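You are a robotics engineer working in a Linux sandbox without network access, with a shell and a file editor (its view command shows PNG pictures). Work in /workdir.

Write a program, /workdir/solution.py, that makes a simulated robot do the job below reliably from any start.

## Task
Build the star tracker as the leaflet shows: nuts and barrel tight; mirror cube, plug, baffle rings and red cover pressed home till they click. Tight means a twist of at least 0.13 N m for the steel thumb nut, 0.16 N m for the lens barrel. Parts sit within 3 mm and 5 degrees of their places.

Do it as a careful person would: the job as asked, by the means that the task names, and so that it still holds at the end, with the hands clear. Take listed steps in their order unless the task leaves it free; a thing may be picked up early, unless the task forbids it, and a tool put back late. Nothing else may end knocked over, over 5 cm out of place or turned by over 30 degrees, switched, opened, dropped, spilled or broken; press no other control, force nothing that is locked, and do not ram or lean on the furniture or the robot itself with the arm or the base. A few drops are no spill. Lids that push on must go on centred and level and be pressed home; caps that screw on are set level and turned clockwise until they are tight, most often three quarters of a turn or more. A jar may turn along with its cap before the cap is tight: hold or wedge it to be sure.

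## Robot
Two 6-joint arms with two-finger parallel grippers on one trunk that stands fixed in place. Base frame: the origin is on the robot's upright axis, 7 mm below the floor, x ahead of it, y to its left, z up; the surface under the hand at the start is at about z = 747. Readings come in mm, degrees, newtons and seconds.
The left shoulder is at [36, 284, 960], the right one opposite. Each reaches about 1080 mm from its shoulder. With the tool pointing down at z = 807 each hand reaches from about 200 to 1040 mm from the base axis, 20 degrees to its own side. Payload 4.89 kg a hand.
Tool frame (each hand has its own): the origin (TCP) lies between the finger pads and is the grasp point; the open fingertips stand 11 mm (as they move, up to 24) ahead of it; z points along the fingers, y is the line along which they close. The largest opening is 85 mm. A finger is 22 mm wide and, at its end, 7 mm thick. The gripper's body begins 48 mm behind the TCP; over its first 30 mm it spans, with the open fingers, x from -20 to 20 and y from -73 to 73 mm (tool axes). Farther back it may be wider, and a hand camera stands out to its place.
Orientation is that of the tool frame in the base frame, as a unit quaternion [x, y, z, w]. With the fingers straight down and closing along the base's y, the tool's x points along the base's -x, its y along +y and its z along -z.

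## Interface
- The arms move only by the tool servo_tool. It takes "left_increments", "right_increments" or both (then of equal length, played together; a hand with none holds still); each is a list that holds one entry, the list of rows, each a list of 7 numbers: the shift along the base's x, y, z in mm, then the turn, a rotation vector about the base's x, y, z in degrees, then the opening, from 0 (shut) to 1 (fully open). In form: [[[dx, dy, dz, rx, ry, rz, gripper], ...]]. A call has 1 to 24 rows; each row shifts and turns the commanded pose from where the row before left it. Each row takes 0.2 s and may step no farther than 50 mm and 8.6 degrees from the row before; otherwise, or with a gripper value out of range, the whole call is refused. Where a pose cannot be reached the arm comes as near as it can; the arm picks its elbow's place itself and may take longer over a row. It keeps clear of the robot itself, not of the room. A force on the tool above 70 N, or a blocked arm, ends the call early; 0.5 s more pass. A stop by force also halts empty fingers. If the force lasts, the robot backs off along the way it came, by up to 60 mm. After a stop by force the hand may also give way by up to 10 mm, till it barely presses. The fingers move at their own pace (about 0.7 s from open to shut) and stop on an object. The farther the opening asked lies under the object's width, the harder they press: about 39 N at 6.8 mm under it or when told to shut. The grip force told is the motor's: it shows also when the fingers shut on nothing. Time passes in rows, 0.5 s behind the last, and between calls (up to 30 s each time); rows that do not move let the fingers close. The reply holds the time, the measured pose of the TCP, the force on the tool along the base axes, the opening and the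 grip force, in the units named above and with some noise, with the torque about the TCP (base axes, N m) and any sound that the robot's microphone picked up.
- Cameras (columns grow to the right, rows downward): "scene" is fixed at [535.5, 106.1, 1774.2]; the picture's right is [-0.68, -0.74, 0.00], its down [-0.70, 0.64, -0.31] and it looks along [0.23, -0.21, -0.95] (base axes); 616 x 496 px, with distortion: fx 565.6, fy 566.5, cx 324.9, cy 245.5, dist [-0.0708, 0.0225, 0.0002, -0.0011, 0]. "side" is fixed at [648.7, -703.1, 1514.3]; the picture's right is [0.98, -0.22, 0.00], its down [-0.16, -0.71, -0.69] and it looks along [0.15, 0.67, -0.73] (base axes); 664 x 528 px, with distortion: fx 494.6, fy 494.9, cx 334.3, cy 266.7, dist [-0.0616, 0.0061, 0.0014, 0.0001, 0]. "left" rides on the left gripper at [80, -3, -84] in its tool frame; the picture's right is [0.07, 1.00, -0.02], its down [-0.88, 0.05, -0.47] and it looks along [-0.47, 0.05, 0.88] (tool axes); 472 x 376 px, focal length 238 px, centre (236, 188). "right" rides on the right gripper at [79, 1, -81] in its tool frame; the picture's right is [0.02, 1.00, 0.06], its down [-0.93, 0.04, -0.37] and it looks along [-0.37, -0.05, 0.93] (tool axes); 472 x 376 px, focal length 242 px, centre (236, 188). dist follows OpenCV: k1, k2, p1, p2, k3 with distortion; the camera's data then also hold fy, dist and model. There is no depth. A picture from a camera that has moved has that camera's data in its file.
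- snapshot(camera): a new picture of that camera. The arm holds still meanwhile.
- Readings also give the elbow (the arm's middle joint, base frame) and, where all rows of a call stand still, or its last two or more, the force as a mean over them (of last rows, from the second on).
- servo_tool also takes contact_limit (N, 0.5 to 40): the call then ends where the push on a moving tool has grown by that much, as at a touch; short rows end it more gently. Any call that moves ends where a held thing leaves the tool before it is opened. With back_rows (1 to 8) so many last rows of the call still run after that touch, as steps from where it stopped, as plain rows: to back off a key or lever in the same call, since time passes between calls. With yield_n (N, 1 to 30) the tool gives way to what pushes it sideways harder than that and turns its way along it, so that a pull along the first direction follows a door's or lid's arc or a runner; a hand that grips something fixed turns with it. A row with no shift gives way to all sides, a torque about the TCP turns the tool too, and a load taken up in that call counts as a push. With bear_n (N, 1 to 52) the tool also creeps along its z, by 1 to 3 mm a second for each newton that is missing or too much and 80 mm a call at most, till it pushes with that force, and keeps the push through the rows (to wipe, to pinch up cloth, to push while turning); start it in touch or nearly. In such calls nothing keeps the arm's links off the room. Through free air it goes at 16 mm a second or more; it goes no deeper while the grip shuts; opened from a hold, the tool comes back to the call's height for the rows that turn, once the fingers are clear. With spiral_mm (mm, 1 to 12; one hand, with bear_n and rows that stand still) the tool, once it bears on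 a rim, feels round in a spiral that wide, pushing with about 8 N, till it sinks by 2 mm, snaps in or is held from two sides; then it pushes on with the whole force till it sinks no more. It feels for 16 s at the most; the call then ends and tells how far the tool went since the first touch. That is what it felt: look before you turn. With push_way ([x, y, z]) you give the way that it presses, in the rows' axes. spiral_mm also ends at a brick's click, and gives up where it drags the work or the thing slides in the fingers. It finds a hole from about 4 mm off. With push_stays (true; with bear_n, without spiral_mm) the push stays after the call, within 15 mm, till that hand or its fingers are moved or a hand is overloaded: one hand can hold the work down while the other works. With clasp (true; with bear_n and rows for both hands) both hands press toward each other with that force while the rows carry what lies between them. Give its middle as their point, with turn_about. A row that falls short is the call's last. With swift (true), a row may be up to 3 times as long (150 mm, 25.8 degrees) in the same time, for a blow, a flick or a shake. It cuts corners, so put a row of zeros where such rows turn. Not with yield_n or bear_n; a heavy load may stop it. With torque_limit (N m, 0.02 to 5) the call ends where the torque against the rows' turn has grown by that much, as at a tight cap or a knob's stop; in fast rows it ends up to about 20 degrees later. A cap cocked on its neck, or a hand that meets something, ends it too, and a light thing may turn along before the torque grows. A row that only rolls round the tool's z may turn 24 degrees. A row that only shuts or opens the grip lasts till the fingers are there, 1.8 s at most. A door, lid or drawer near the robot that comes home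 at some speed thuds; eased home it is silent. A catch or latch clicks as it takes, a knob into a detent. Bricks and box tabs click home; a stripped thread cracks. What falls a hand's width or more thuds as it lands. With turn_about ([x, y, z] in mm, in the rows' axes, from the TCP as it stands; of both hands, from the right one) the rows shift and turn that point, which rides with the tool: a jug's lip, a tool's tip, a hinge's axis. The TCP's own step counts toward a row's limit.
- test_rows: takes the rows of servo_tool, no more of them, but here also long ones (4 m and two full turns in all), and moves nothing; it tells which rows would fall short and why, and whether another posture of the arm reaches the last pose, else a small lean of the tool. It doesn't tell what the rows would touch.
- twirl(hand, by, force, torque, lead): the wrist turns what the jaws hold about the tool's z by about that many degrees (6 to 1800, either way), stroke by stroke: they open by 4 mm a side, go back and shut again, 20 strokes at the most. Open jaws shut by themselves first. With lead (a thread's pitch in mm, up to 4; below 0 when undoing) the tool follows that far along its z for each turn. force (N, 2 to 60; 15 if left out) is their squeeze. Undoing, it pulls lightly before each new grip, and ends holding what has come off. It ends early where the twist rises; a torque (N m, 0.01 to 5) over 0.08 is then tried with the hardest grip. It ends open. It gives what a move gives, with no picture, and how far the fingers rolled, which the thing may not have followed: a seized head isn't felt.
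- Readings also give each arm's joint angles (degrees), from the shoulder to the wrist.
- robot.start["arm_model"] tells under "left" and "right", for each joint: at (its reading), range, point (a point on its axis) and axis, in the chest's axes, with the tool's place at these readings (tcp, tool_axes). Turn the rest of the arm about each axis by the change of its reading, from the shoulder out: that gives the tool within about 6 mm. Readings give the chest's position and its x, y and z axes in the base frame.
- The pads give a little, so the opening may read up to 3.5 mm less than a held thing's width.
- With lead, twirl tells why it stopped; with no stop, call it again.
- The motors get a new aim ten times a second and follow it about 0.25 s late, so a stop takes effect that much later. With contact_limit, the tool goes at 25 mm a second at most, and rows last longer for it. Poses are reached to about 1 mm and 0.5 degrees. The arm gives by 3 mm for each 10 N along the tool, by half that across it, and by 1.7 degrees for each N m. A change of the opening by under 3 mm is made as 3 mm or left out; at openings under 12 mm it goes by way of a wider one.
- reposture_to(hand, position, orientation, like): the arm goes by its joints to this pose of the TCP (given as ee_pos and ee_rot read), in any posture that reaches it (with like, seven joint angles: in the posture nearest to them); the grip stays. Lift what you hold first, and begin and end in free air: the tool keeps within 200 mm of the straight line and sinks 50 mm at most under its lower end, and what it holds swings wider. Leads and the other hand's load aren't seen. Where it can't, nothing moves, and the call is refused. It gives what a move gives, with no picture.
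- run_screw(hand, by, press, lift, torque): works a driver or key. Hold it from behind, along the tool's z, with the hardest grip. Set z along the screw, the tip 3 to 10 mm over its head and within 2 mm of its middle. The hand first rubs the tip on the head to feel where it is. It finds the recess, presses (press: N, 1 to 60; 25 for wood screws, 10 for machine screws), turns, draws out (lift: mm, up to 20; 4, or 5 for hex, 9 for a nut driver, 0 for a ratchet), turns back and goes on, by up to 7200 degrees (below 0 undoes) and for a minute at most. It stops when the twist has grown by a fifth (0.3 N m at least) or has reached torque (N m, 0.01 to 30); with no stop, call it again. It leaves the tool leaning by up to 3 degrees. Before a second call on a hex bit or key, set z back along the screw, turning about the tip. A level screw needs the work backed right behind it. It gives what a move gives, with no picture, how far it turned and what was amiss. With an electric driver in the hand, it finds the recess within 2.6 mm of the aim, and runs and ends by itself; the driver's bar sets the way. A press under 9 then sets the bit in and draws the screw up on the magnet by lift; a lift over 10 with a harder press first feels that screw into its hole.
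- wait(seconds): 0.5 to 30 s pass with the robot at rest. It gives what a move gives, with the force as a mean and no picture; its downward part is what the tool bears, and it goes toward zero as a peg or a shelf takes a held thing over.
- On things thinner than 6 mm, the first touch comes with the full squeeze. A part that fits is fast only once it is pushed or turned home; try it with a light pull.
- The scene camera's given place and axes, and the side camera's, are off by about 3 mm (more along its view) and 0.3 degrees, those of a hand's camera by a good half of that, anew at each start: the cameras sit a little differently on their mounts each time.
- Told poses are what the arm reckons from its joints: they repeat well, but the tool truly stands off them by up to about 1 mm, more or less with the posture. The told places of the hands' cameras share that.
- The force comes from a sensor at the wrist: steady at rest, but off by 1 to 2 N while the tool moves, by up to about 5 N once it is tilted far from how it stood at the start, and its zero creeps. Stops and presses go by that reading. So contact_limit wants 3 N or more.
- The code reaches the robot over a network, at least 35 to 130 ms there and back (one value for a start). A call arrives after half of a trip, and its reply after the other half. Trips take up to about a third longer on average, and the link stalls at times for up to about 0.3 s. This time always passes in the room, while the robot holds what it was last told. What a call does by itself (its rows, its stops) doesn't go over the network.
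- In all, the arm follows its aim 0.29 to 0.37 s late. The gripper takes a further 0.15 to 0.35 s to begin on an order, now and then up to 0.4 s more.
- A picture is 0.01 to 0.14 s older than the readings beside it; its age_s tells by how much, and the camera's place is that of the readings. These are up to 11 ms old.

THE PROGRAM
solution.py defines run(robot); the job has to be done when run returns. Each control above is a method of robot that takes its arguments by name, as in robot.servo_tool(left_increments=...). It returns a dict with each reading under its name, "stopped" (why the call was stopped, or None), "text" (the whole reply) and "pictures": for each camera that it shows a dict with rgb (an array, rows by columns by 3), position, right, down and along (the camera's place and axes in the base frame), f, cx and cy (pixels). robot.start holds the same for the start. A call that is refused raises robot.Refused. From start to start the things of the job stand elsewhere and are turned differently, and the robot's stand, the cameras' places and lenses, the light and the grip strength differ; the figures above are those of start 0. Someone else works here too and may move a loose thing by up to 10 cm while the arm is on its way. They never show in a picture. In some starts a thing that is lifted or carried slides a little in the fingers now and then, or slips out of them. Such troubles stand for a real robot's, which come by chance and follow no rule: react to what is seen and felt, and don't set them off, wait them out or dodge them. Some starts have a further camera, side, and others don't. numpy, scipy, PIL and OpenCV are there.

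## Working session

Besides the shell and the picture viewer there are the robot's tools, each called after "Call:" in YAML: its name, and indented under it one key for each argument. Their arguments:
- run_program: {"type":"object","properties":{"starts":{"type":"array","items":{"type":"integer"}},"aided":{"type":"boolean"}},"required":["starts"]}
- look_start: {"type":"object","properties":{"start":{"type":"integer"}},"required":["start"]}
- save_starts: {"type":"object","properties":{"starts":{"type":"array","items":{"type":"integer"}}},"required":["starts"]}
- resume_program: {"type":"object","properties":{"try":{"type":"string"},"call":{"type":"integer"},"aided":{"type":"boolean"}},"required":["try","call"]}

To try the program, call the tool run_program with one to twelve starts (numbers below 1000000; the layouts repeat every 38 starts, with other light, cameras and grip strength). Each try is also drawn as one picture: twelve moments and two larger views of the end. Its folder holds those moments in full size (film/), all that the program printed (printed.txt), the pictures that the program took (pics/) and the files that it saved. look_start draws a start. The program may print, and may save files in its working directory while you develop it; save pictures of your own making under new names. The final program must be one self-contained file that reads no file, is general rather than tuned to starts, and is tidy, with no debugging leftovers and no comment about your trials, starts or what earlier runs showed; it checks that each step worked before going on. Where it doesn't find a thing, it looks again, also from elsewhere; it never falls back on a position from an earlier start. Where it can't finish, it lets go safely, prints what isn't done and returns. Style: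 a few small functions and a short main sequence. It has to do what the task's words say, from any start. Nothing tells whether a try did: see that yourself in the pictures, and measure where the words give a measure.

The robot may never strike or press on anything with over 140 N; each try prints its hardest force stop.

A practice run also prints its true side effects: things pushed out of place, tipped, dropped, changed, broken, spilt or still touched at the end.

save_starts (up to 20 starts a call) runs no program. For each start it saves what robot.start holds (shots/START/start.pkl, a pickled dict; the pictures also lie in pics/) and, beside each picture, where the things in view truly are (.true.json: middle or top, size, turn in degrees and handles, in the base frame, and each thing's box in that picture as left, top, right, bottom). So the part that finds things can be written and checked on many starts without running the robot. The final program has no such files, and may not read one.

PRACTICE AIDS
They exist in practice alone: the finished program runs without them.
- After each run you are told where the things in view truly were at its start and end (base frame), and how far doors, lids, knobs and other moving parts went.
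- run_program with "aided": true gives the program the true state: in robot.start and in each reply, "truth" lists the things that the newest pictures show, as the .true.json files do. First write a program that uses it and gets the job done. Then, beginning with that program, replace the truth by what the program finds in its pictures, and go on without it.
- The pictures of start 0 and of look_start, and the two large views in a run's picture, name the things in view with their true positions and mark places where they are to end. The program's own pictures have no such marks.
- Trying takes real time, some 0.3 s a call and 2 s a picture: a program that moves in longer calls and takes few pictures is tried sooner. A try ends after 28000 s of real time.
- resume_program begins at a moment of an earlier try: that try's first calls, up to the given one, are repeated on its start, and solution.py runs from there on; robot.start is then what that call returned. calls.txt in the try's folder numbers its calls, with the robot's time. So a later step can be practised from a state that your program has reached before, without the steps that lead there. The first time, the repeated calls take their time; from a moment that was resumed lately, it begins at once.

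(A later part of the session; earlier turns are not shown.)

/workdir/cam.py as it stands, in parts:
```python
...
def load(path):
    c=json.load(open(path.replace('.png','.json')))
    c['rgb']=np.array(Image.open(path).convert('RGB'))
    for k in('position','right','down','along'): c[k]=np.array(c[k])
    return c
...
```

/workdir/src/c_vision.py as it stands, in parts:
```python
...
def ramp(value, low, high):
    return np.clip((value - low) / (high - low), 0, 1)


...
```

```bash
cd /workdir && cat src/e_handling.py
```

```text
# ---------------------------------------------------------------- picking up and setting down

Grasp = namedtuple("Grasp", "cost hand pos rot width opening ready")
HOVER = 42.0
# Pitches of the tool in a part's frame: to stand it up from its side, to shift it so, to tip it off its head.
SIDEWAYS, ACROSS, BACKWARDS = -60, -90, -145
PITCHES = (0, -12, 12, -22, 22, -32, 32, -42, SIDEWAYS, ACROSS, BACKWARDS)


def grip_pose(body, grip, yaw, pitch):
    """The tool's pose for a grip; a pitched finger takes the part with its lower corner."""
    rot, angle = body.rot * tool(yaw - body.yaw, pitch), np.radians(pitch)
    contact = body.at([grip.x, 0, grip.tip + 5 * abs(np.sin(angle))])
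    pad = np.array([0, 0, -2] if pitch in (SIDEWAYS, ACROSS) else [6 * np.sign(np.sin(2 * angle)), 0, 0])
    return contact - rot.apply(pad + tip_lead(grip.width * body.scale) * UP), rot


def fitters(bench, part):
    """The hands that can fit a part."""
    if part is HOUSING:
        return bench.hands
    over = bench.housing.at(part.seat) + (part.entry + part.grips[0].tip + 50) * UP
    return bench.hands[:1] if part is PLUG else [hand for hand in bench.hands if hand.reaches(over, DOWN, 4)]


def plan_grasp(bench, part):
    """The best way to take a part; `ready` tells whether it can be fitted from that grasp."""
    body, grasps = bench.bodies[part.name], []
    for pitch, hand, grip in product(PITCHES, bench.hands, part.grips):
        ready = pitch == 0 and body.upright and grip is part.grips[0] and hand in fitters(bench, part)
        base = (12 * (not ready) + 12 * (pitch == ACROSS) + abs(pitch) / 10 + max(0, pitch) / 10
                + 2 * (grip is not part.grips[0]) + 2 * hand.resting)
        if any(grasp.cost < base for grasp in grasps):
            continue
        for yaw in bool(grip.period) * body.yaw + grip.yaw + np.arange(0, 360, grip.period or 15):
            (pos, rot), width = grip_pose(body, grip, yaw, pitch), grip.width * body.scale
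            sunk = bench.floor(body.middle) + 0.5 - (pos + rot.apply(gripper_points(width)))[:, 2].min()
            pos, lean = pos + max(0, sunk) * UP, slant(rot.apply(-UP))
            if lean > 45 or sunk > 3 or not hand.reaches(pos, rot) or not hand.reaches(pos + HOVER * UP, rot, 4):
                continue
            spare, _, roll = hand.posture(pos, rot)
            effort = (abs(roll) / 150 + (rot * hand.rot.inv()).magnitude() / 3 + max(0, 25 - spare) / 10
                      + lean / 10 + 3 * max(0, sunk) + 30 * abs(rot.apply([0, 1, 0])[2]))
            snags = sum(level_distance(p, pos) < 12 and abs(r.apply([0, 1, 0]) @ rot.apply([0, 1, 0])) > 0.9
                        for p, r in bench.snags)
            for slack in (12, 6):
                room = bench.clearance(pos + rot.apply(gripper_points(width + slack, width)), part.name)
                cost = base + effort + 15 * snags + (12 - slack) / 3 + max(0, 5 - room) + 8 * max(0, 1.5 - room)
                grasps.append(Grasp(cost, hand, pos, rot, width, width + slack, ready))
    if not grasps:
        bench.lose(part, body.pos)
        raise Trouble(f"the {part.name} is out of reach")
    return min(grasps, key=lambda grasp: grasp.cost)


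def approach(bench, part):
    """Brings a hand over a part and measures it from there; gives the grasp."""
    if part.name not in bench.bodies:
        bench.find(part)
    grasp = plan_grasp(bench, part)
    for looks_left in (2, 1, 0):
        hand = grasp.hand
        bench.park(but=hand)
        hand.opening = min(FULL_OPENING, grasp.width + 45)
        bench.travel(hand, grasp.pos + HOVER * UP, grasp.rot)
        if looks_left and bench.bodies[part.name].upright:
            bench.inspect(hand.view(), part)
            grasp = plan_grasp(bench, part)
        if grasp.hand is hand and (grasp.rot * hand.rot.inv()).magnitude() < 0.6:
            break
    return grasp


def seize(bench, part, body, grasp, tolerance=3.0):
    """Lowers the fingers round a part and grips it."""
    hand = grasp.hand
    over = body.skin[:, 2].max() + 6 + tip_lead(0) - grasp.pos[2]
    hand.opening = grasp.opening
    bench.lose(part, body.pos)
    hand.move(grasp.pos + min(HOVER, over + 12) * UP, grasp.rot, 15)
    hand.move(grasp.pos + min(HOVER, over) * UP, grasp.rot, 15)
    hand.touch(grasp.pos - hand.pos, 5, 4)
    if hand.pos[2] > grasp.pos[2] + 2:
        bench.snags.append((grasp.pos, grasp.rot))
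        raise Trouble(f"the fingers met something beside the {part.name}")
    hand.jaws(0)
    if abs(hand.width - grasp.width) > tolerance:
        raise Trouble(f"the fingers missed the {part.name}")
    if grasp.ready and not part.shape.period:
        body.rot = turn(hand.yaw)
    hand.part, hand.load, hand.squeezed = part, body.relative_to(hand.pos, hand.rot), hand.width
    if grasp.ready:
        hand.load.pos[1], hand.load.rot = 0, DOWN.inv() * turn(90 * round((180 - hand.load.yaw) / 90))
    return hand


def lift(hand):
    hand.move(hand.pos + 20 * UP, step=8)
    if not hand.has_load():
        raise Trouble(f"the {hand.part.name} slipped out")


def landing_pose(hand, spot, yaw):
    """The tool's pose with its load on a spot: upright, or on its side if it is not held by its top end."""
    if hand.grip_pitch < 75:
        return hand.pose_for(spot, turn(yaw))
    rot = tool(yaw, 90 - hand.grip_pitch)
    load = hand.load.carried(spot, rot)
    return 2 * spot - np.r_[load.middle[:2], load.skin[:, 2].min()], rot


def set_down(bench, hand, spot, yaw):
    part, (pos, rot) = hand.part, landing_pose(hand, spot, yaw)
    bench.travel(hand, pos + 14 * UP, rot)
    hand.touch(-20 * UP)
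    if not hand.has_load():
        raise Trouble(f"the {part.name} slipped out")
    bench.bodies[part.name], hand.part = Body(hand.load.shape, spot, turn(yaw), bench.scale), None
    if hand.held.lean > 30:
        bench.lose(part, spot)
    hand.jaws(hand.width + 12)
    hand.move(hand.pos + 30 * UP, step=15)


def free_spots(bench):
    """Places on the table or on a tray's floor, each with its distance from the nearest thing."""
    spots = bench.map.grid[::6, ::6].reshape(-1, 3)
    spots = spots[(bench.map.read(bench.map.to_edge, spots) > 50) & (bench.map.read(bench.map.to_leaflet, spots) > 90)]
    gaps = [body.gaps(spots)[0].min(axis=0) for body in bench.trays + list(bench.bodies.values())]
    return spots, np.min(gaps + [bench.map.read(bench.map.to_edge, spots)], axis=0)


def put_aside(bench, hand):
    """Sets the load down where an upright hand can take it to its seat."""
    part, takers = hand.part, fitters(bench, hand.part) or [hand]
    spots, room = free_spots(bench)
    need = max(hand.load.shape.radius + 8, part.grips[0].width / 2 + 24)
    order = np.argsort(level_distance(spots, hand.pos) + 20 * np.maximum(0, need + 6 - room))
    yaws = sorted(range(0, 360, 30), key=lambda yaw: (landing_pose(hand, hand.pos, yaw)[1] * hand.rot.inv()).magnitude())
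    for spot, yaw in product(spots[order], yaws):
        spot = np.r_[spot[:2], bench.floor(spot)]
        angles = (yaw * (part is PLUG), 0) if hand.grip_pitch < 75 else (yaw, 90 + SIDEWAYS)
        again = grip_pose(Body(part.shape, spot, turn(yaw), bench.scale), part.grips[0], *angles)
        pos, rot = landing_pose(hand, spot, yaw)
        if any(taker.reaches(again[0] + HOVER * UP, again[1], 30) and abs(taker.posture(*again)[2]) < 140 for taker in takers) \
                and hand.reaches(pos, rot, 20) and hand.reaches(pos + HOVER * UP, rot, 20) \
                and bench.clearance(pos + rot.apply(gripper_points(hand.width + 14))) > 4:
            set_down(bench, hand, spot, yaw)
            return spot
    raise Trouble(f"no room to set the {part.name} down")


def fetch(bench, part):
    """Takes a part in the grasp that it is fitted from; gives the hand."""
    for _ in range(4):
        grasp = approach(bench, part)
        hand = seize(bench, part, bench.bodies[part.name], grasp)
        lift(hand)
        if grasp.ready:
            return hand
        put_aside(bench, hand)
    raise Trouble(f"no upright grasp on the {part.name}")


# ---------------------------------------------------------------- setting up

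def backing_pose(housing, gap):
    """Where the right hand's fingertips back the wall opposite the plug."""
    rot = tool(housing.yaw - 90, 25)
    return housing.at([PLUG.seat[0], 28 + gap, 25]) - rot.apply([-11, 0, tip_lead(24)]), rot


def place_merit(bench, body):
    """How well a pose suits the housing: clear all round, and if possible in reach of both hands."""
    outline = body.at(1.03 * body.shape.solids[0].rim(10)[0])
    edge = bench.map.read(bench.map.to_edge, outline).min()
    gap, backing = min(edge, bench.clearance(outline)), backing_pose(body, 8)
    if gap < 2 or not bench.hands[1].reaches(backing[0] + HOVER * UP, backing[1], 25):
        return -np.inf
    plugging = body.at([PLUG.seat[0], -70, 42]), tool(body.yaw + 90)
    room = min(bench.clearance(pos + rot.apply(gripper_points(40))) for pos, rot in (backing, plugging))
    reach = min(hand.posture(body.pos + height * UP, DOWN)[0] for hand, height in zip(bench.hands, (170, 235)))
    return (min(gap, 20) + 0.15 * min(edge, 70) + 0.4 * min(reach, 70) + 30 * (reach > 10) + 2 * min(room, 8)
            - 0.1 * abs(wrap(body.yaw - 180)))


def work_place(bench):
    """The best pose for the housing with its socket towards the left hand."""
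    spots, room = free_spots(bench)
    spots = [np.r_[spot[:2], bench.table] for spot in spots[room > 46]
             if all(level_distance(spot, hand.shoulder) < 1060 for hand in bench.hands)]
    spots = [spot for spot in spots if bench.floor(spot) == bench.table and bench.hands[0].reaches(spot + 170 * UP, DOWN, 10)
             and any(hand.reaches(spot + 235 * UP, DOWN, 10) for hand in bench.hands)]
    places = [Body(HOUSING.shape, spot, turn(yaw), bench.scale) for spot, yaw in product(spots, range(135, 226, 15))]
    merit, place = best_offer((place_merit(bench, place), place) for place in places)
    if place is None or merit == -np.inf:
        raise Trouble("no place for the housing that both hands reach")
    return place


def sight_housing(bench):
    """Finds the housing in the scene and measures it from close by; gives the place it was seen from."""
    table_map = bench.photograph()
    _, body = best_offer(table_map.find(HOUSING.shape, bench.table, bench.scale, 12))
    if body is None:
        raise Trouble("the housing cannot be seen")
    bench.bodies[HOUSING.name] = body
    if not bench.surveyed:
        bench.map, bench.trays = table_map, table_map.trays(body)
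    grasp = plan_grasp(bench, HOUSING)
    grasp.hand.opening = FULL_OPENING
    bench.travel(grasp.hand, grasp.pos + (1.3 + 0.5 * bench.surveyed) * HOVER * UP, grasp.rot)
    view = grasp.hand.view()
    _, seen = best_offer(bench.spot(HOUSING.shape, view, body.pos + rise * UP, 35) for rise in range(-24, 33, 8))
    support, seen = best_fit(seen or body, view, np.outer((-6, -3, 0, 3, 6), UP), shift=(3, 3, 5), spans=WIDE_SPANS)
    if bench.surveyed:  # it has been carried, and may have slipped and come to lean on something
        spots = level_grid(body.pos, 36, 4, bench.table + 2).reshape(-1, 3)
        offers = [best_fit(guess, view, **ANY_ATTITUDE)
                  for guess in search_tumbled(HOUSING.shape, [view], spots, bench.scale)[:12] + [seen]]
        support, seen = best_fit(best_offer(offers)[1], view, np.outer((-6, -3, 0, 3, 6), UP), **ANY_ATTITUDE)
    if support < 0.6:
        raise Trouble("the housing is not where it seemed to be")
    bench.bodies[HOUSING.name] = seen
    return view.eye


def take_housing(bench):
    grasp = plan_grasp(bench, HOUSING)
    bench.park(but=grasp.hand)
    bench.travel(grasp.hand, grasp.pos + HOVER * UP, grasp.rot)
    return seize(bench, HOUSING, bench.housing, grasp._replace(opening=74), tolerance=7)


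def gauge_scale(bench, hand, eye):
    """The gripped housing's width gives the parts' scale, and so its distance from the eye and the table's height."""
    bench.scale, body = hand.width / HOUSING.grips[0].width, hand.held
    body = Body(body.shape, eye + (body.pos - eye) * bench.scale / body.scale, body.rot, bench.scale)
    bench.table, hand.load = body.pos[2], body.relative_to(hand.pos, hand.rot)


def map_parts(bench, housing):
    """Corrects the scene camera by the housing's measured place, then finds the trays and the parts."""
    view = bench.map.view
    _, seen = best_offer(search(housing.shape, view, [housing.pos], 40, bench.table, bench.scale, 1.5))
    if seen is None or best_fit(seen, view)[0] < SURE:
        raise Trouble("the housing has been moved")
    bench.scene_trim[:3] += view.told_axes @ (housing.pos - seen.pos)
    if level_distance(housing.pos, seen.pos) > 16:
        raise Trouble("the housing may have been moved")
    bench.map = TableMap(view, bench.table + 8)
    bench.bodies[HOUSING.name], bench.trays = housing, bench.map.trays(housing)
    bench.survey(bench.map)
    del bench.bodies[HOUSING.name]


def check_housing(bench, view):
    """Measures the housing anew; tells whether the view shows it clearly."""
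    def measured(guess):
        return best_fit(guess, view, np.vstack([AROUND, 2.2 * AROUND[1:]]), spans=WIDE_SPANS)

    support, seen = measured(bench.housing)
    if support < 0.65:
        guesses = search(seen.shape, view, [bench.housing.pos], 110, bench.table, bench.scale, 1.6, 3)
        support, seen = best_offer([(support, seen)] + [measured(guess) for _, guess in guesses])
    if support > 0.55:
        bench.bodies[HOUSING.name] = seen
    return support > 0.55


def feel_height(bench, hand):
    """Touches the housing's top to learn the table's height."""
    top = bench.housing.at([0, 0, 40]) + tip_lead(40) * UP
    hand.opening = 39 * bench.scale
    bench.travel(hand, top + 10 * UP, tool(bench.housing.yaw + 180))
    if not hand.touch(-20 * UP, step=2):
        raise Trouble("the housing is not under the fingers")
    rise = hand.pos[2] - top[2]
    bench.table += rise
    for body in bench.trays + list(bench.bodies.values()):
        body.pos[2] += rise


def calibrate(bench, hand):
    """Looks at the housing from all round to learn how the hand's camera sits."""
    views = bench.look_round(hand, bench.housing.pos, (105, 150, 105, 130))
    if fit(bench.housing, views, trim=(1.7, 1.7, 2.5, 0.003, 0.003, 0.003), spans=(12, 10, 8, 6, 5, 4, 3, 2, 2, 1.5)) < 0.65:
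        hand.trim[:] = 0
        raise Trouble("the views of the housing disagree")


def set_up(bench):
    """Finds all parts, stands the housing where both hands can work, and calibrates."""
    eye = sight_housing(bench)
    hand = take_housing(bench)
    if not bench.surveyed:
        gauge_scale(bench, hand, eye)
        map_parts(bench, hand.held)
    place = work_place(bench)
    lift(hand)
    set_down(bench, hand, place.pos, place.yaw)
    hand.move(hand.pos + 20 * UP)
    if not check_housing(bench, hand.view()):
        raise Trouble("the housing is not where it was set down")
    feel_height(bench, hand)
    for hand in sorted(bench.hands, key=lambda hand: hand.name == "left"):
        calibrate(bench, hand)
```

```bash
cd /workdir && cat src/f_fitting.py
```

```text
# ---------------------------------------------------------------- fitting

def seat_pose(bench, hand):
    """The tool's pose with its load in the seat, turned as little as the part allows."""
    part, housing = hand.part, bench.housing
    poses = [hand.pose_for(housing.at(part.seat), housing.rot * turn(part.yaw + yaw))
             for yaw in range(0, 360, part.shape.period or 180)]
    return min(poses, key=lambda pose: (pose[1] * tool(housing.yaw + 170).inv()).magnitude())


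def check_load(hand, view):
    """Looks how the load sits in the fingers, and allows for it if it has slid down."""
    if not hand.has_load():
        raise Trouble(f"the {hand.part.name} slipped out")
    held = hand.held
    options = dict(shift=(0, 0.5, 2), tilt=(0.5, 2, 0.5), scale=0.02, axes=hand.rot.as_matrix().T, spans=WIDE_SPANS)
    support, seen = best_fit(held, view, AROUND[:1], **options)
    slid_support, slid = best_fit(held, view, np.outer((-3, -6), UP), **options)
    if slid_support > support + 0.15:
        support, seen = slid_support, slid
    slide = held.pos[2] - seen.pos[2]
    if support < 0.5 or slide < -2.5 or np.degrees((seen.rot * held.rot.inv()).magnitude()) > 6:
        raise Trouble(f"the {hand.part.name} sits askew in the fingers")
    if slide > 2.2:
        hand.load.pos[2] += slide


def line_up(bench, hand, way):
    """Holds the load just short of its seat, which it enters along `way`; gives the tool's place at the seat."""
    entry = hand.part.entry * bench.scale
    for _ in range(3):
        aim, rot = seat_pose(bench, hand)
        bench.travel(hand, aim - (entry + 12) * way + 12 * UP, rot)
        view = hand.view()
        check_load(hand, view)
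        view.screens.append(hand.held)
        if not check_housing(bench, view):
            _, seen = best_offer(bench.photograph().find(bench.housing.shape, bench.table, bench.scale))
            bench.bodies[HOUSING.name] = seen or bench.housing
            continue
        pos, rot = seat_pose(bench, hand)
        if level_distance(pos, aim) < 15:
            for gap in (12, 7, 3):
                hand.move(pos - (entry + gap) * way, rot, 8)
            return pos
    raise Trouble("the housing is not where it was")


def lower_into_seat(bench, hand):
    part = hand.part
    depth = line_up(bench, hand, -UP)[2] + part.proud * bench.scale
    hand.touch((depth - 4 - hand.pos[2]) * UP)
    hand.press(8)
    if hand.pos[2] > depth + 2.5:
        hand.press(20 if part.clicks else 10, spiral_mm=3)
    if hand.pos[2] > depth + 2.5 and not clicked(hand) or not hand.has_load():
        hand.move(np.r_[hand.pos[:2], max(hand.pos[2], depth + part.entry) + 3], step=5)
        raise Trouble(f"the {part.name} did not go in")
    return depth


def clicked(hand):
    return "snap" in hand.heard or "click" in hand.heard


def screw_down(bench, hand, part):
    """Turns a part in its seat clockwise, stroke by stroke; tells whether it ends tight."""
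    grip = part.grips[0]
    gap = grip.width * bench.scale + 8

    def stroke(angle, rate, twist):
        hand.roll(min(angle, 158 - hand.posture(hand.pos, hand.rot)[2]), 22)
        hand.jaws(0)
        stopped = hand.roll(-angle, rate, torque_limit=twist)
        hand.jaws(gap)
        return "torque" in (stopped or "")

    hand.jaws(gap)
    hand.move(*grip_pose(bench.seated, grip, hand.yaw, 0), step=8)
    if not any(stroke(315, 20, 0.1) for _ in range(14)):
        return False
    stroke(50, 3, part.twist + 0.08)
    return any(stroke(30, 2, part.twist + 0.02) for _ in range(3))


def press_home(bench, hand, part):
    """Rests the fingertips on a part in its seat and presses if it has not clicked; gives how much too high it stands."""
    width = part.grips[0].width
    height = max(solid.high for solid in part.shape.solids if abs(2 * solid.half[1] - width) < 1)
    opening = 0 if part in (CUBE, COVER) else max(12, width * bench.scale - 13)
    top = bench.seated.at([0, 0, height]) + tip_lead(opening) * UP
    hand.move(np.r_[top[:2], max(top[2], hand.pos[2] + height - part.grips[0].tip) + 7], step=10)
    hand.jaws(opening)
    hand.touch(top - 5 * UP - hand.pos, step=2)
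    excess = hand.pos[2] - top[2]
    for force in (36, 52):
        if part.clicks and not clicked(hand) and 0.7 < excess < 7:
            hand.press(force)
    hand.opening += 4
    hand.move(hand.pos + 15 * UP, step=15)
    return excess


def set_in(bench, hand, part):
    """Puts the load into its seat from above and lets go of it."""
    depth = lower_into_seat(bench, hand)
    for force in (18, 27, 36, 45, 52):
        if part.clicks and not clicked(hand) and hand.pos[2] > depth - 7:
            hand.press(force)
    if part.twist:
        hand.roll(-90, 15, torque_limit=0.1)
    hand.relax()
    release(bench, hand)


def release(bench, hand):
    seat = np.r_[hand.held.pos[:2], bench.housing.at(hand.part.seat)[2]]
    bench.fitter, bench.seated = hand, Body(hand.part.shape, seat, bench.housing.rot, bench.scale)
    hand.part = None
    hand.jaws(hand.width + 8)


def push_plug(bench, hand, way):
    """Pushes the plug, straight and ever harder, while the other hand backs the housing; then lets go."""
    backer, unloaded = bench.hands[1], hand.force
    backer.opening = 24
    bench.travel(backer, *backing_pose(bench.housing, 6))
    backer.touch(-9 * way, 3, 1)
    hand.touch(12 * way, 3, 1)
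    for force in (8, 16, 25, 33, 40, 46, 52, 52):
        if not clicked(hand):
            aside = hand.force - unloaded
            hand.press(force, way, 0.25 * (aside - (aside @ way) * way))
    hand.relax()
    backer.move(backer.pos + 10 * way)
    bench.park(but=hand)
    release(bench, hand)
    hand.move(hand.pos + 50 * UP, step=10)


def plug_in(bench, hand, part):
    way = heading(bench.housing.yaw + part.yaw)
    line_up(bench, hand, way)
    push_plug(bench, hand, way)


def plug_in_again(bench, hand, part):
    """Grips a plug that has not clicked afresh; pushes it on if it is half in, else lines it up anew."""
    grip, hand.opening = part.grips[0], FULL_OPENING
    bench.lose(part, bench.seated.pos)
    bench.seated = None
    bench.travel(hand, bench.housing.at(part.seat) + 90 * UP, hand.rot)
    view = hand.view()
    check_housing(bench, view)
    seat = Body(part.shape, bench.housing.at(part.seat), turn(bench.housing.yaw + part.yaw), bench.scale)
    support, body = best_fit(seat, view, np.outer((0, -3, -6, -9), (1, 0, 0)))
    if support < 0.5:
        raise Trouble("the plug is not at its socket")
    width = grip.width * bench.scale
    seize(bench, part, body, Grasp(0, hand, *grip_pose(body, grip, seat.yaw, 0), width, width + 10, True))
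    if level_distance(body.pos, seat.pos) < 4.5:
        return push_plug(bench, hand, heading(seat.yaw))
    hand.move(hand.pos - 12 * heading(seat.yaw), step=3)
    return plug_in(bench, hand, part)


def take_back(bench, hand, part, excess):
    """Takes a part that sits too high out of its seat again."""
    body, bench.seated = bench.seated.carried(excess * UP, turn(0)), None
    width = part.grips[0].width * bench.scale
    hand.roll(-150 - hand.posture(hand.pos, hand.rot)[2], 22)
    grasp = Grasp(0, hand, *grip_pose(body, part.grips[0], body.yaw + 90 * np.ceil((hand.yaw - body.yaw) / 90), 0),
                  width, width + 12, True)
    seize(bench, part, body, grasp)
    if part.twist:
        hand.roll(150 - hand.posture(hand.pos, hand.rot)[2], 15)
    if hand.touch(8 * UP):
        release(bench, hand)


def make_fast(bench, hand, part):
    """Screws or presses a part in its seat home; tells whether it is there and holds."""
    tight = not part.twist or screw_down(bench, hand, part)
    excess = press_home(bench, hand, part)
    if part.clicks and clicked(hand):
        return True
    if excess > 1.8:
        take_back(bench, hand, part, excess)
    elif excess < -2.5:
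        bench.seated = None
    return tight and -2.5 < excess < (0.7 if part.clicks else 1.8)


def build_in(bench, part):
    if bench.seated is None:
        hand = fetch(bench, part)
        hand.heard = ""
        (plug_in if part is PLUG else set_in)(bench, hand, part)
    elif part is PLUG and not clicked(bench.fitter):
        plug_in_again(bench, bench.fitter, part)
    if not (clicked(bench.fitter) if part is PLUG else make_fast(bench, bench.fitter, part)):
        raise Trouble(f"the {part.name} is not home")
    bench.seated = None
    bench.housing.shape = Shape(360, *bench.housing.shape.solids, *(s.moved(*part.seat) for s in part.shape.solids))


def recover(bench):
    """Empties the hands and lifts them clear; what they held is looked at afresh."""
    for hand in bench.hands:
        if hand.resting:
            continue
        hand.play([STILL])
        part, near = hand.part, hand.pos
        if hand.has_load() and hand.held.pos[2] > bench.table + 5:
            near = put_aside(bench, hand)
        else:
            hand.part = None
            hand.jaws(hand.width + 8)
            hand.move(hand.pos + 30 * UP, step=10)
        if part is not None:
            bench.lose(part, near)


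def attempt(bench, step, *arguments):
    for _ in range(ATTEMPTS):
        try:
            step(bench, *arguments)
            return True
        except Trouble as trouble:
            print("Trying again:", trouble)
        try:
            recover(bench)
        except Trouble as trouble:
            print("While letting go:", trouble)
    return False


def run(robot):
    bench = Bench(robot)
    if attempt(bench, set_up):
        while bench.to_do and attempt(bench, build_in, bench.to_do[0]):
            bench.to_do.pop(0)
    attempt(bench, Bench.park)
    missing = ", ".join(part.name for part in bench.to_do)
    print(f"Not done: {missing}" if missing else "The star tracker is built.")
```

```bash
cd /workdir && cat harness.py drops2.py drops3.py t22.py t24.py t25.py t20.py ed.py why.sh
```

```text
# ---- practice harness
import pickle, os, time, sys, io, traceback
np.set_printoptions(precision=1,suppress=True,linewidth=170)
class Recorder:
    def __init__(s,robot,n=0,log=True):
        s.r,s.n,s.start,s.Refused,s.clock=robot,n,robot.start,robot.Refused,0
        s.f=open('log.pkl' if log else os.devnull,'wb'); pickle.dump((n,'start',{},robot.start),s.f)
    def __getattr__(s,k):
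        def call(**a):
            r=getattr(s.r,k)(**a); s.n+=1; s.clock=r.get('clock',s.clock)
            pickle.dump((s.n,k,a,r),s.f); s.f.flush()
            if r.get('heard'): say('HEARD',r['heard'])
            return r
        return call
REC=None
def say(*a): print(f'[{REC.n} {REC.clock:.0f}s]' if REC else '',*a)
def short(x):
    if isinstance(x,Part): return x.name
    if isinstance(x,Grasp): return f'{x.hand.name} c{x.cost:.1f} {x.pos} {x.hand.lean_and_yaw(x.pos,x.rot)[[0,1,3]]} o{x.opening-x.width:.0f} {x.ready}'
    if isinstance(x,Body): return f'{x.pos}/{x.yaw:.1f}'+(f'/L{x.lean:.0f}' if x.lean>0.5 else '')
    if isinstance(x,Shape): return next((p.name for p in STEPS if p.shape is x),'H')
    if isinstance(x,Hand): return f'{x.name[0]}{x.pos}w{x.width}'
    if isinstance(x,float): return f'{x:.2f}'
    if isinstance(x,tuple): return ' '.join(map(short,x))
    return str(x) if isinstance(x,(str,int,bool,np.ndarray)) else ''
def trace(owner,name,when=lambda *a,**k:True,extra=lambda *a,**k:''):
    f=owner[name] if isinstance(owner,dict) else getattr(owner,name)
    def g(*a,**k):
        r=f(*a,**k)
        if when(*a,**k): say(name,short(a),k or '','->',short(r),extra(*a,**k))
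        return r
    owner.__setitem__(name,g) if isinstance(owner,dict) else setattr(owner,name,g)
_fit=fit
def fit(body,views,*a,**k):
    p,r=body.pos.copy(),body.rot; s=_fit(body,views,*a,**k); who=sys._getframe(1).f_code.co_name
    if who in FITLOG: say('fit',who,short(body),'d',body.pos-p,(body.rot*r.inv()).as_rotvec(degrees=True),f'sup {s:.2f}',(views[0].trim[:3],body.scale) if who in('calibrate',) else '')
    return s
FITLOG=('calibrate','take_housing','check_load')
_best_fit=best_fit
def best_fit(body,*a,**k):
    s,B=_best_fit(body,*a,**k); who=sys._getframe(1).f_code.co_name
    if FITLOG and who in('check_load','check_housing','map_parts','sight_housing'): say('best',who,short(B),'d',B.pos-body.pos,(B.rot*body.rot.inv()).as_rotvec(degrees=True),f'sup {s:.2f}')
    return s,B
def traces():
    G=globals()
    for n in ('plan_grasp','seize','press_home','work_place','set_down','feel_height','line_up'): trace(G,n)
    trace(Bench,'spot',lambda s,sh,v,n,slack:slack>10); trace(Arm,'press',extra=lambda s,*a,**k:f'{s.force} {s.reply[s.name+"_ft_torque"]}'); trace(Arm,'roll',lambda s,a,r,**k:k and (s.reply['stopped'] or r<10),lambda s,*a,**k:(s.reply[s.name+'_ft_torque'][2],s.reply[s.name+'_joint angles'][-1]))
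    trace(Bench,'examine')
    trace(Bench,'survey',extra=lambda s,m:{p.name:short(s.bodies.get(p.name)) for p in STEPS})
class Saver(pickle.Pickler):
    def persistent_id(s,o):
        if isinstance(o,Recorder): return ('robot',0)
        if isinstance(o,type) and globals().get(o.__name__) is o: return ('class',o.__name__)
        for i,p in enumerate([HOUSING]+STEPS):
            if o is p: return ('part',i)
            if o is p.shape: return ('shape',i)
class Loader(pickle.Unpickler):
    def persistent_load(s,k):
        return REC if k[0]=='robot' else globals()[k[1]] if k[0]=='class' else ([HOUSING]+STEPS)[k[1]] if k[0]=='part' else ([HOUSING]+STEPS)[k[1]].shape
_run,_attempt=run,attempt
def attempt(bench,step,*a):
    global RESUME
    key=a[0].name if a else step.__name__
    if RESUME:
        n,at,b=Loader(open(RESUME,'rb')).load()
        if at!=key: return True
        bench.__dict__.update(b.__dict__); REC.n=n; RESUME=None
    say('=====',key,time.strftime('%H:%M:%S'),f'cpu {time.process_time():.0f}')
    if LIVE: Saver(open(f'state{REC.n}.pkl','wb')).dump((REC.n,key,bench))
    if key==UNTIL: raise SystemExit
    return _attempt(bench,step,*a)
def run(robot):
    global REC
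    REC=Recorder(robot,log=LIVE); traces(); out=sys.stdout
    if LIVE: sys.stdout=open('out.txt','w',buffering=1)
    try: _run(REC)
    except SystemExit: pass
    except Exception: print(traceback.format_exc(limit=-2))
    finally:
        sys.stdout=out
        if LIVE: print(''.join(l.replace('Trying again: the ','').replace('arm fell short: stopped in','').split(';')[0].rstrip()[:150]+' | ' for l in open('out.txt') if not l.startswith('['))[-900:])
LIVE=True; UNTIL=None; RESUME=None

_line_up,DROPPED=line_up,[]
def line_up(bench,hand,way):
    part=hand.part; rng=np.random.default_rng(int(bench.robot.start['left_ee_pos'][0]*100)+STEPS.index(part))
    if part.name in DROPPED or part is CUBE or rng.random()>DROP_RATE: return _line_up(bench,hand,way)
    DROPPED.append(part.name); kind=rng.random()
    ok=lambda p: hand.reaches(p+120*UP,hand.rot,40) and bench.map.read(bench.map.to_edge,p)>110
    others=[b for n,b in bench.bodies.items() if ok(b.pos) and n!='housing']
    if kind<0.15:
        pos,rot=seat_pose(bench,hand); bench.travel(hand,pos-(part.entry*bench.scale+12)*way+12*UP,rot)
    else:
        if others and kind<0.65:
            o=others[rng.integers(len(others))]; rim=o.at(o.shape.solids[0].plan.rim(4)[0]); p=rim[rng.integers(len(rim))]
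            w=p-o.pos; p=p+w/np.linalg.norm(w)*rng.uniform(0.1,0.5)*part.shape.radius
        else:
            rim=np.array([p for t in bench.trays for p in t.at(t.shape.solids[0].rim(10)[0]) if ok(p)]); p=rim[rng.integers(len(rim))]+rng.normal(0,3,3)
        pos=np.r_[p[:2],hand.pos[2]]; pos[2]+=rng.uniform(10,25)-bench.headroom(pos+hand.rot.apply(hand.points()))
        bench.travel(hand,pos,hand.rot)
    hand.jaws(hand.width+10)
    raise Trouble(f'the DROP {part.name}')

_set_down,_push_plug=set_down,push_plug
def set_down(bench,hand,spot,yaw):
    if hand.part is not HOUSING or 'housing' in DROPPED: return _set_down(bench,hand,spot,yaw)
    DROPPED.append('housing'); rng=np.random.default_rng(int(bench.robot.start['left_ee_pos'][0]*100))
    rim=np.array([p for t in bench.trays for p in t.at(t.shape.solids[0].rim(10)[0]) if hand.reaches(p+120*UP,hand.rot,40)])
    p=rim[np.argsort(level_distance(rim,(hand.pos+spot)/2))[rng.integers(12)]]
    w=(spot-p)*[1,1,0]; p=p+w/np.linalg.norm(w)*rng.uniform(5,40)
    rot=tool(hand.posture(p,DOWN)[1]+rng.uniform(-90,90))
    pos=np.r_[p[:2],hand.pos[2]]; pos[2]+=12-bench.headroom(pos+rot.apply(hand.points()))
    bench.travel(hand,pos,rot); hand.jaws(hand.width+10)
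    raise Trouble('the DROP housing')
def push_plug(bench,hand,way):
    if 'weak' in DROPPED: return _push_plug(bench,hand,way)
    DROPPED.append('weak'); press=hand.press
    hand.press=lambda f,*a,**k: press(f,*a,**k) if f<20 else None
    try: _push_plug(bench,hand,way)
    finally: del hand.press
_map_parts=map_parts
def map_parts(bench,housing):
    _map_parts(bench,housing); B=bench.bodies; rng=np.random.default_rng(int(bench.robot.start['left_ee_pos'][0]*100))
    for names in ([p.name for p in [BOARD,CUBE,NUTS[1],*CELLS]],[p.name for p in RINGS]):
        a,b,c=rng.choice(names,3,replace=False); B[a].pos,B[b].pos,B[c].pos=B[b].pos,B[c].pos,B[a].pos; say('MIXED',a,b,c)
exec(open('dev.py').read())
from multiprocessing import Pool
cv2.setNumThreads(1)
D=Loader(open('ex.pkl','rb')).load()
def case(i):
    name,b,part,near,views,true,tilt=D[i]; views=[View(v.picture,v.trim,v.screens) for v in views]; b.look_round=lambda *a:views; b.snags=[]
    return name,b,part,near,views,true,tilt
if __name__=='__main__' and sys.argv[1]=='show':
    ims=[]
    for i,c in enumerate(D):
        if c[0] in sys.argv[2:]:
            name,b,part,near,views,true,tilt=case(i); s,B=b.examine(part,near); print(i,name,s,short(B),true)
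            ims+=[overlay(v,[B],half=40,k=3,centre=true) for v in views]
    montage(ims,4,'v/b.png',1)
"""fit many guesses per case, keep features"""
import sys; sys.argv.append(''); exec(open('t22.py').read())
FADE=0.96
def colour(B,views):
    wall=wall_points(B); c=np.hstack([v.sample(v.project(wall)[None])[:,v.sees(wall)] for v in views])
    return likeness(c,B.shape.solids[0].plan.colour).mean() if c.size else 0
def one(i):
    name,b,part,near,views,true,tilt=case(i); near=np.r_[near[:2],b.table]; t0=time.process_time(); rows=[]
    G=list(search_tumbled(part.shape,views,b.resting_spots(part,near),b.scale,80 if part.shape.radius<30 else 40))
    U=[B for v in views[1:3] for _,B in search(part.shape,v,[near],112,b.table+TRAY_FLOOR/2,b.scale,0.8+part.shape.radius/80,3)]
    for k,B in list(enumerate(G))+[(-1,B) for B in U]:
        s=fit(B,views,**ANY_ATTITUDE); low=min(B.skin,key=lambda p:p[2])
        e=np.linalg.norm((B.pos if tilt<0 else B.middle)-true); ok=e<4.5 and (tilt<0 or abs(tilt-B.lean)<25)
        pen=0
        for o in b.bodies.values():
            if level_distance(o.pos,B.pos)<o.shape.radius+B.shape.radius+20:
                be,ab=o.gaps(B.skin); pen=max(pen,((be<-1.5)&(ab<-1.5)).any(axis=0).mean())
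        rows.append((k,ok,e,s,alignment(B,views),colour(B,views),b.floor(low)-low[2],pen,B.lean,sum(len(B.edges(v,1.5)[0]) for v in views)))
    return name,part.name,np.abs(true-near)[:2].max(),time.process_time()-t0,np.array(rows)
I=[i for i,c in enumerate(D) if c[2].shape.radius<26 or i%3==0]
pickle.dump(Pool(2).map(one,I,1),open('feat.pkl','wb'))
import pickle,numpy as np,sys
F=pickle.load(open('feat.pkl','rb')); ramp=lambda v,a,b:np.clip((v-a)/(b-a),0,1)
print(len(F),'cpu',np.percentile([f[3] for f in F],[50,100]))
def score(R,kind):
    k,ok,e,s,al,col,sunk,pen,lean,n=R.T
    base=-0.04*np.maximum(0,sunk-1.5)
    return {'sup':s+base,'al':al+base,'geo':np.sqrt(s*al)+base,'alpen':al+base-0.5*pen,'alcol':(al+base-0.5*pen)*(0.7+0.3*ramp(col,0.05,0.4))}[kind]
for kind in ('sup','al','geo','alpen','alcol'):
    T,Fa,wrong=[],[],0
    for name,p,d,t,R in F:
        sc=score(R,kind); ok=R[:,1]>0; far=R[:,2]>12
        if ok.any(): T.append(sc[ok].max()); wrong+=not ok[sc.argmax()]
        if far.any(): Fa.append(sc[far].max())
    print(kind,'wrong',wrong,'true',np.sort(T)[:10].round(2),'false',np.sort(Fa)[::-1][:45:3].round(2))
kind=sys.argv[1]
for name,p,d,t,R in F:
    ok=R[:,1]>0; sc=score(R,kind); j=sc.argmax()
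    if not ok.any() and d<100: print('missed',name,p,round(d),R[j,2:9].round(2))
    elif ok.any() and not ok[j]: print('wrong',name,p,R[j,2:9].round(2),R[ok][sc[ok].argmax(),2:9].round(2))
print('first rank',sorted(int(min(R[(R[:,1]>0)&(R[:,0]>=0),0],default=99)) for *_,R in F if R[:,1].any())[-30:])
print('absent',sorted([(round(score(R,kind).max(),2),p.split()[-1]) for name,p,d,t,R in F if not R[:,1].any()])[::-1][:8])
exec(open('dev.py').read())
from logs import pics
ims=[]
for s,n,c in ((41,22,[744.5,28.4]),(43,22,[772.9,-103.3]),(45,21,[710.5,-90.7]),(42,20,[770,156.5])):
    run=f'020_start{s}'; b,h,v=state(run,n); txt=open(f'runs/{run}/out.txt').read()
    import re
    table=float(re.search(r'work_place +-> \[(.*?)\]',txt)[1].split()[2]); scale=float(re.search(r'seize.*w([\d.]+)',txt)[1])/56
    t0=time.time(); offers=[]
    for B in search_tumbled(HOUSING.shape,[v],level_grid(c,36,4,table+2).reshape(-1,3),scale):
        if len(offers)<12: offers.append(best_fit(B,v,**ANY_ATTITUDE))
    offers.append(best_fit(best_offer(offers)[1],v,np.outer((-6, -3, 0, 3, 6), UP),**ANY_ATTITUDE))
    print(s,table,[round(o[0],2) for o in offers[:12]],short(best_offer(offers)),best_offer(offers)[1].middle,best_offer(offers)[1].skin[:,2].min(),time.time()-t0)
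    B=best_offer(offers)[1]; ims.append(overlay(v,[B],half=180,k=1,centre=B.pos))
montage(ims,2,'v/b.png',1)
"""tiny edit helpers: sub(file letter, old, new), put(file letter, first marker, end marker, text)"""
import glob
def _p(k): return glob.glob(f'/workdir/src/{k}_*.py')[0] if len(k)==1 else '/workdir/'+k
def sub(k,a,b):
    s=open(_p(k)).read(); assert s.count(a)==1,(s.count(a),a); open(_p(k),'w').write(s.replace(a,b))
def put(k,a,b,t):
    s=open(_p(k)).read(); i=s.index(a); j=s.index(b,i+1) if b else len(s); open(_p(k),'w').write(s[:i]+t+s[j:])
#!/bin/bash
# why.sh run lines pattern
grep -v "spot  \(small\|large\|.* lens cell\)" /workdir/runs/$1/out.txt | grep -B${2:-3} "${3:-^Trying\|^While}" | sed 's/np.float64//; s/array//; s/  */ /g; s/; the commanded pose.*one//' | cut -c1-130 | grep -v '^--'
```

```bash
cd /workdir && cat > t25.py <<'EOF'
import pickle,numpy as np,sys
F=pickle.load(open('feat.pkl','rb')); ramp=lambda v,a,b:np.clip((v-a)/(b-a),0,1)
print(len(F),'cpu',np.percentile([f[3] for f in F],[50,100]))
def score(R,kind,p):
    k,ok,e,s,al,col,sunk,pen,lean,n=R.T
    base=-0.04*np.maximum(0,sunk-1.5)
    c=ramp(col,0.05,0.3) if 'cell' in p else 1
    return c*{'sup':s+base,'gate':(s+base)*ramp(al,0.2,0.45),'gate2':(s+base)*ramp(al,0.0,0.5),'min':np.minimum(s,al+0.15)+base,'min2':np.minimum(s,al+0.1)+base,'mix':0.65*s+0.35*al+base,'geo':np.sqrt(s*al)+base}[kind]
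for kind in ('sup','gate','gate2','min','min2','mix','geo'):
    T,Fa,wrong=[],[],0
    for name,p,d,t,R in F:
        sc=score(R,kind,p); ok=R[:,1]>0; far=R[:,2]>12
        if ok.any(): T.append(sc[ok].max()); wrong+=not ok[sc.argmax()]
        if far.any(): Fa.append(sc[far].max())
    print(kind,'wrong',wrong,'true',np.sort(T)[:10].round(2),'false',np.sort(Fa)[::-1][:45:3].round(2))
kind=sys.argv[1]
for name,p,d,t,R in F:
    ok=R[:,1]>0; sc=score(R,kind,p); j=sc.argmax()
    if not ok.any() and d<100: print('missed',name,p,round(d),R[j,2:9].round(2))
    elif ok.any() and not ok[j]: print('wrong',name,p,R[j,2:9].round(2),R[ok][sc[ok].argmax(),2:9].round(2))
print('absent',sorted([(float(round(score(R,kind,p).max(),2)),p.split()[-1]) for name,p,d,t,R in F if not R[:,1].any()])[::-1][:12])
EOF
python3 t25.py min
```

```text
135 cpu [ 9.53713834 29.36670842]
sup wrong 4 true [0.42 0.43 0.43 0.45 0.57 0.63 0.64 0.65 0.66 0.66] false [0.85 0.79 0.76 0.7  0.66 0.66 0.65 0.63 0.63 0.62 0.62 0.61 0.59 0.59
 0.57]
gate wrong 5 true [0.06 0.11 0.42 0.45 0.52 0.57 0.63 0.65 0.66 0.66] false [0.85 0.79 0.76 0.66 0.61 0.58 0.57 0.55 0.53 0.52 0.5  0.48 0.47 0.44
 0.44]
gate2 wrong 5 true [0.2  0.21 0.42 0.44 0.51 0.52 0.62 0.63 0.63 0.65] false [0.85 0.79 0.76 0.66 0.61 0.58 0.56 0.54 0.52 0.51 0.49 0.47 0.45 0.43
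 0.41]
min wrong 6 true [0.39 0.4  0.42 0.45 0.55 0.57 0.58 0.61 0.62 0.63] false [0.85 0.79 0.76 0.66 0.61 0.59 0.57 0.55 0.54 0.53 0.53 0.52 0.51 0.5
 0.49]
min2 wrong 6 true [0.34 0.37 0.42 0.45 0.5  0.53 0.55 0.56 0.57 0.58] false [0.85 0.79 0.73 0.66 0.61 0.58 0.56 0.55 0.53 0.52 0.51 0.5  0.49 0.48
 0.47]
mix wrong 5 true [0.36 0.37 0.46 0.52 0.53 0.56 0.6  0.61 0.61 0.61] false [0.83 0.78 0.72 0.66 0.6  0.59 0.57 0.57 0.56 0.54 0.53 0.52 0.51 0.5
 0.49]
geo wrong 7 true [0.32 0.33 0.47 0.51 0.51 0.54 0.56 0.56 0.57 0.58] false [0.83 0.77 0.72 0.68 0.62 0.6  0.58 0.58 0.56 0.53 0.51 0.49 0.48 0.46
 0.45]
wrong 18_1 far thumb nut [148.75   0.76   0.63   0.18   0.15   0.5    2.01] [ 1.6   0.79  0.59  0.64 -0.98  0.29 90.15]
wrong 18_23 far thumb nut [93.08  0.85  0.81  0.56  0.59  0.5   1.06] [ 8.100e-01  7.200e-01  5.600e-01  5.600e-01 -7.000e-02  0.000e+00
  9.178e+01]
wrong 18_38 mirror cube [ 0.99  0.85  0.69  0.99 -2.8   0.   25.66] [ 2.45  0.57  0.45  0.99 -1.8   0.   19.03]
wrong 18_40 far thumb nut [130.32   0.45   0.28   0.37  -4.42   0.38 138.14] [ 2.45  0.4   0.27  0.51 -0.97  0.   71.89]
wrong 19_30_150 far thumb nut [83.15  0.79  0.73  0.56  0.21  0.45  3.14] [ 6.000e-02  7.700e-01  6.100e-01  7.500e-01 -3.300e-01  1.000e-02
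  9.141e+01]
missed 19_35_141 far thumb nut 36 [123.88   0.78   0.73   0.33   0.89   0.45   3.85]
missed 20_40_117 far thumb nut 27 [ 1.3508e+02  8.1000e-01  7.4000e-01  5.5000e-01 -7.0000e-02  2.9000e-01
  6.8000e-01]
missed 20_46_274 near thumb nut 26 [23.67  0.57  0.5   0.65 -6.17  0.   14.54]
missed 21_42_258 plug 5 [ 55.53   0.43   0.28   0.7  -26.13   0.    39.89]
missed 21_42_268 plug 12 [46.46  0.5   0.28  0.8   1.52  0.   24.91]
wrong 21_42_277 plug [104.99   0.42   0.29   0.69 -16.38   0.41  18.6 ] [ 4.3   0.43  0.24  0.72 -2.14  0.    7.31]
missed 21_42_288 plug 19 [ 47.49   0.4    0.29   0.69 -13.45   0.    30.65]
missed 21_42_297 plug 77 [104.86   0.46   0.29   0.72 -16.12   0.37  35.52]
absent [(0.82, 'board'), (0.81, 'nut'), (0.78, 'nut'), (0.57, 'nut'), (0.55, 'nut'), (0.54, 'nut'), (0.52, 'plug'), (0.52, 'plug'), (0.52, 'nut'), (0.48, 'plug'), (0.47, 'plug'), (0.47, 'nut')]
```

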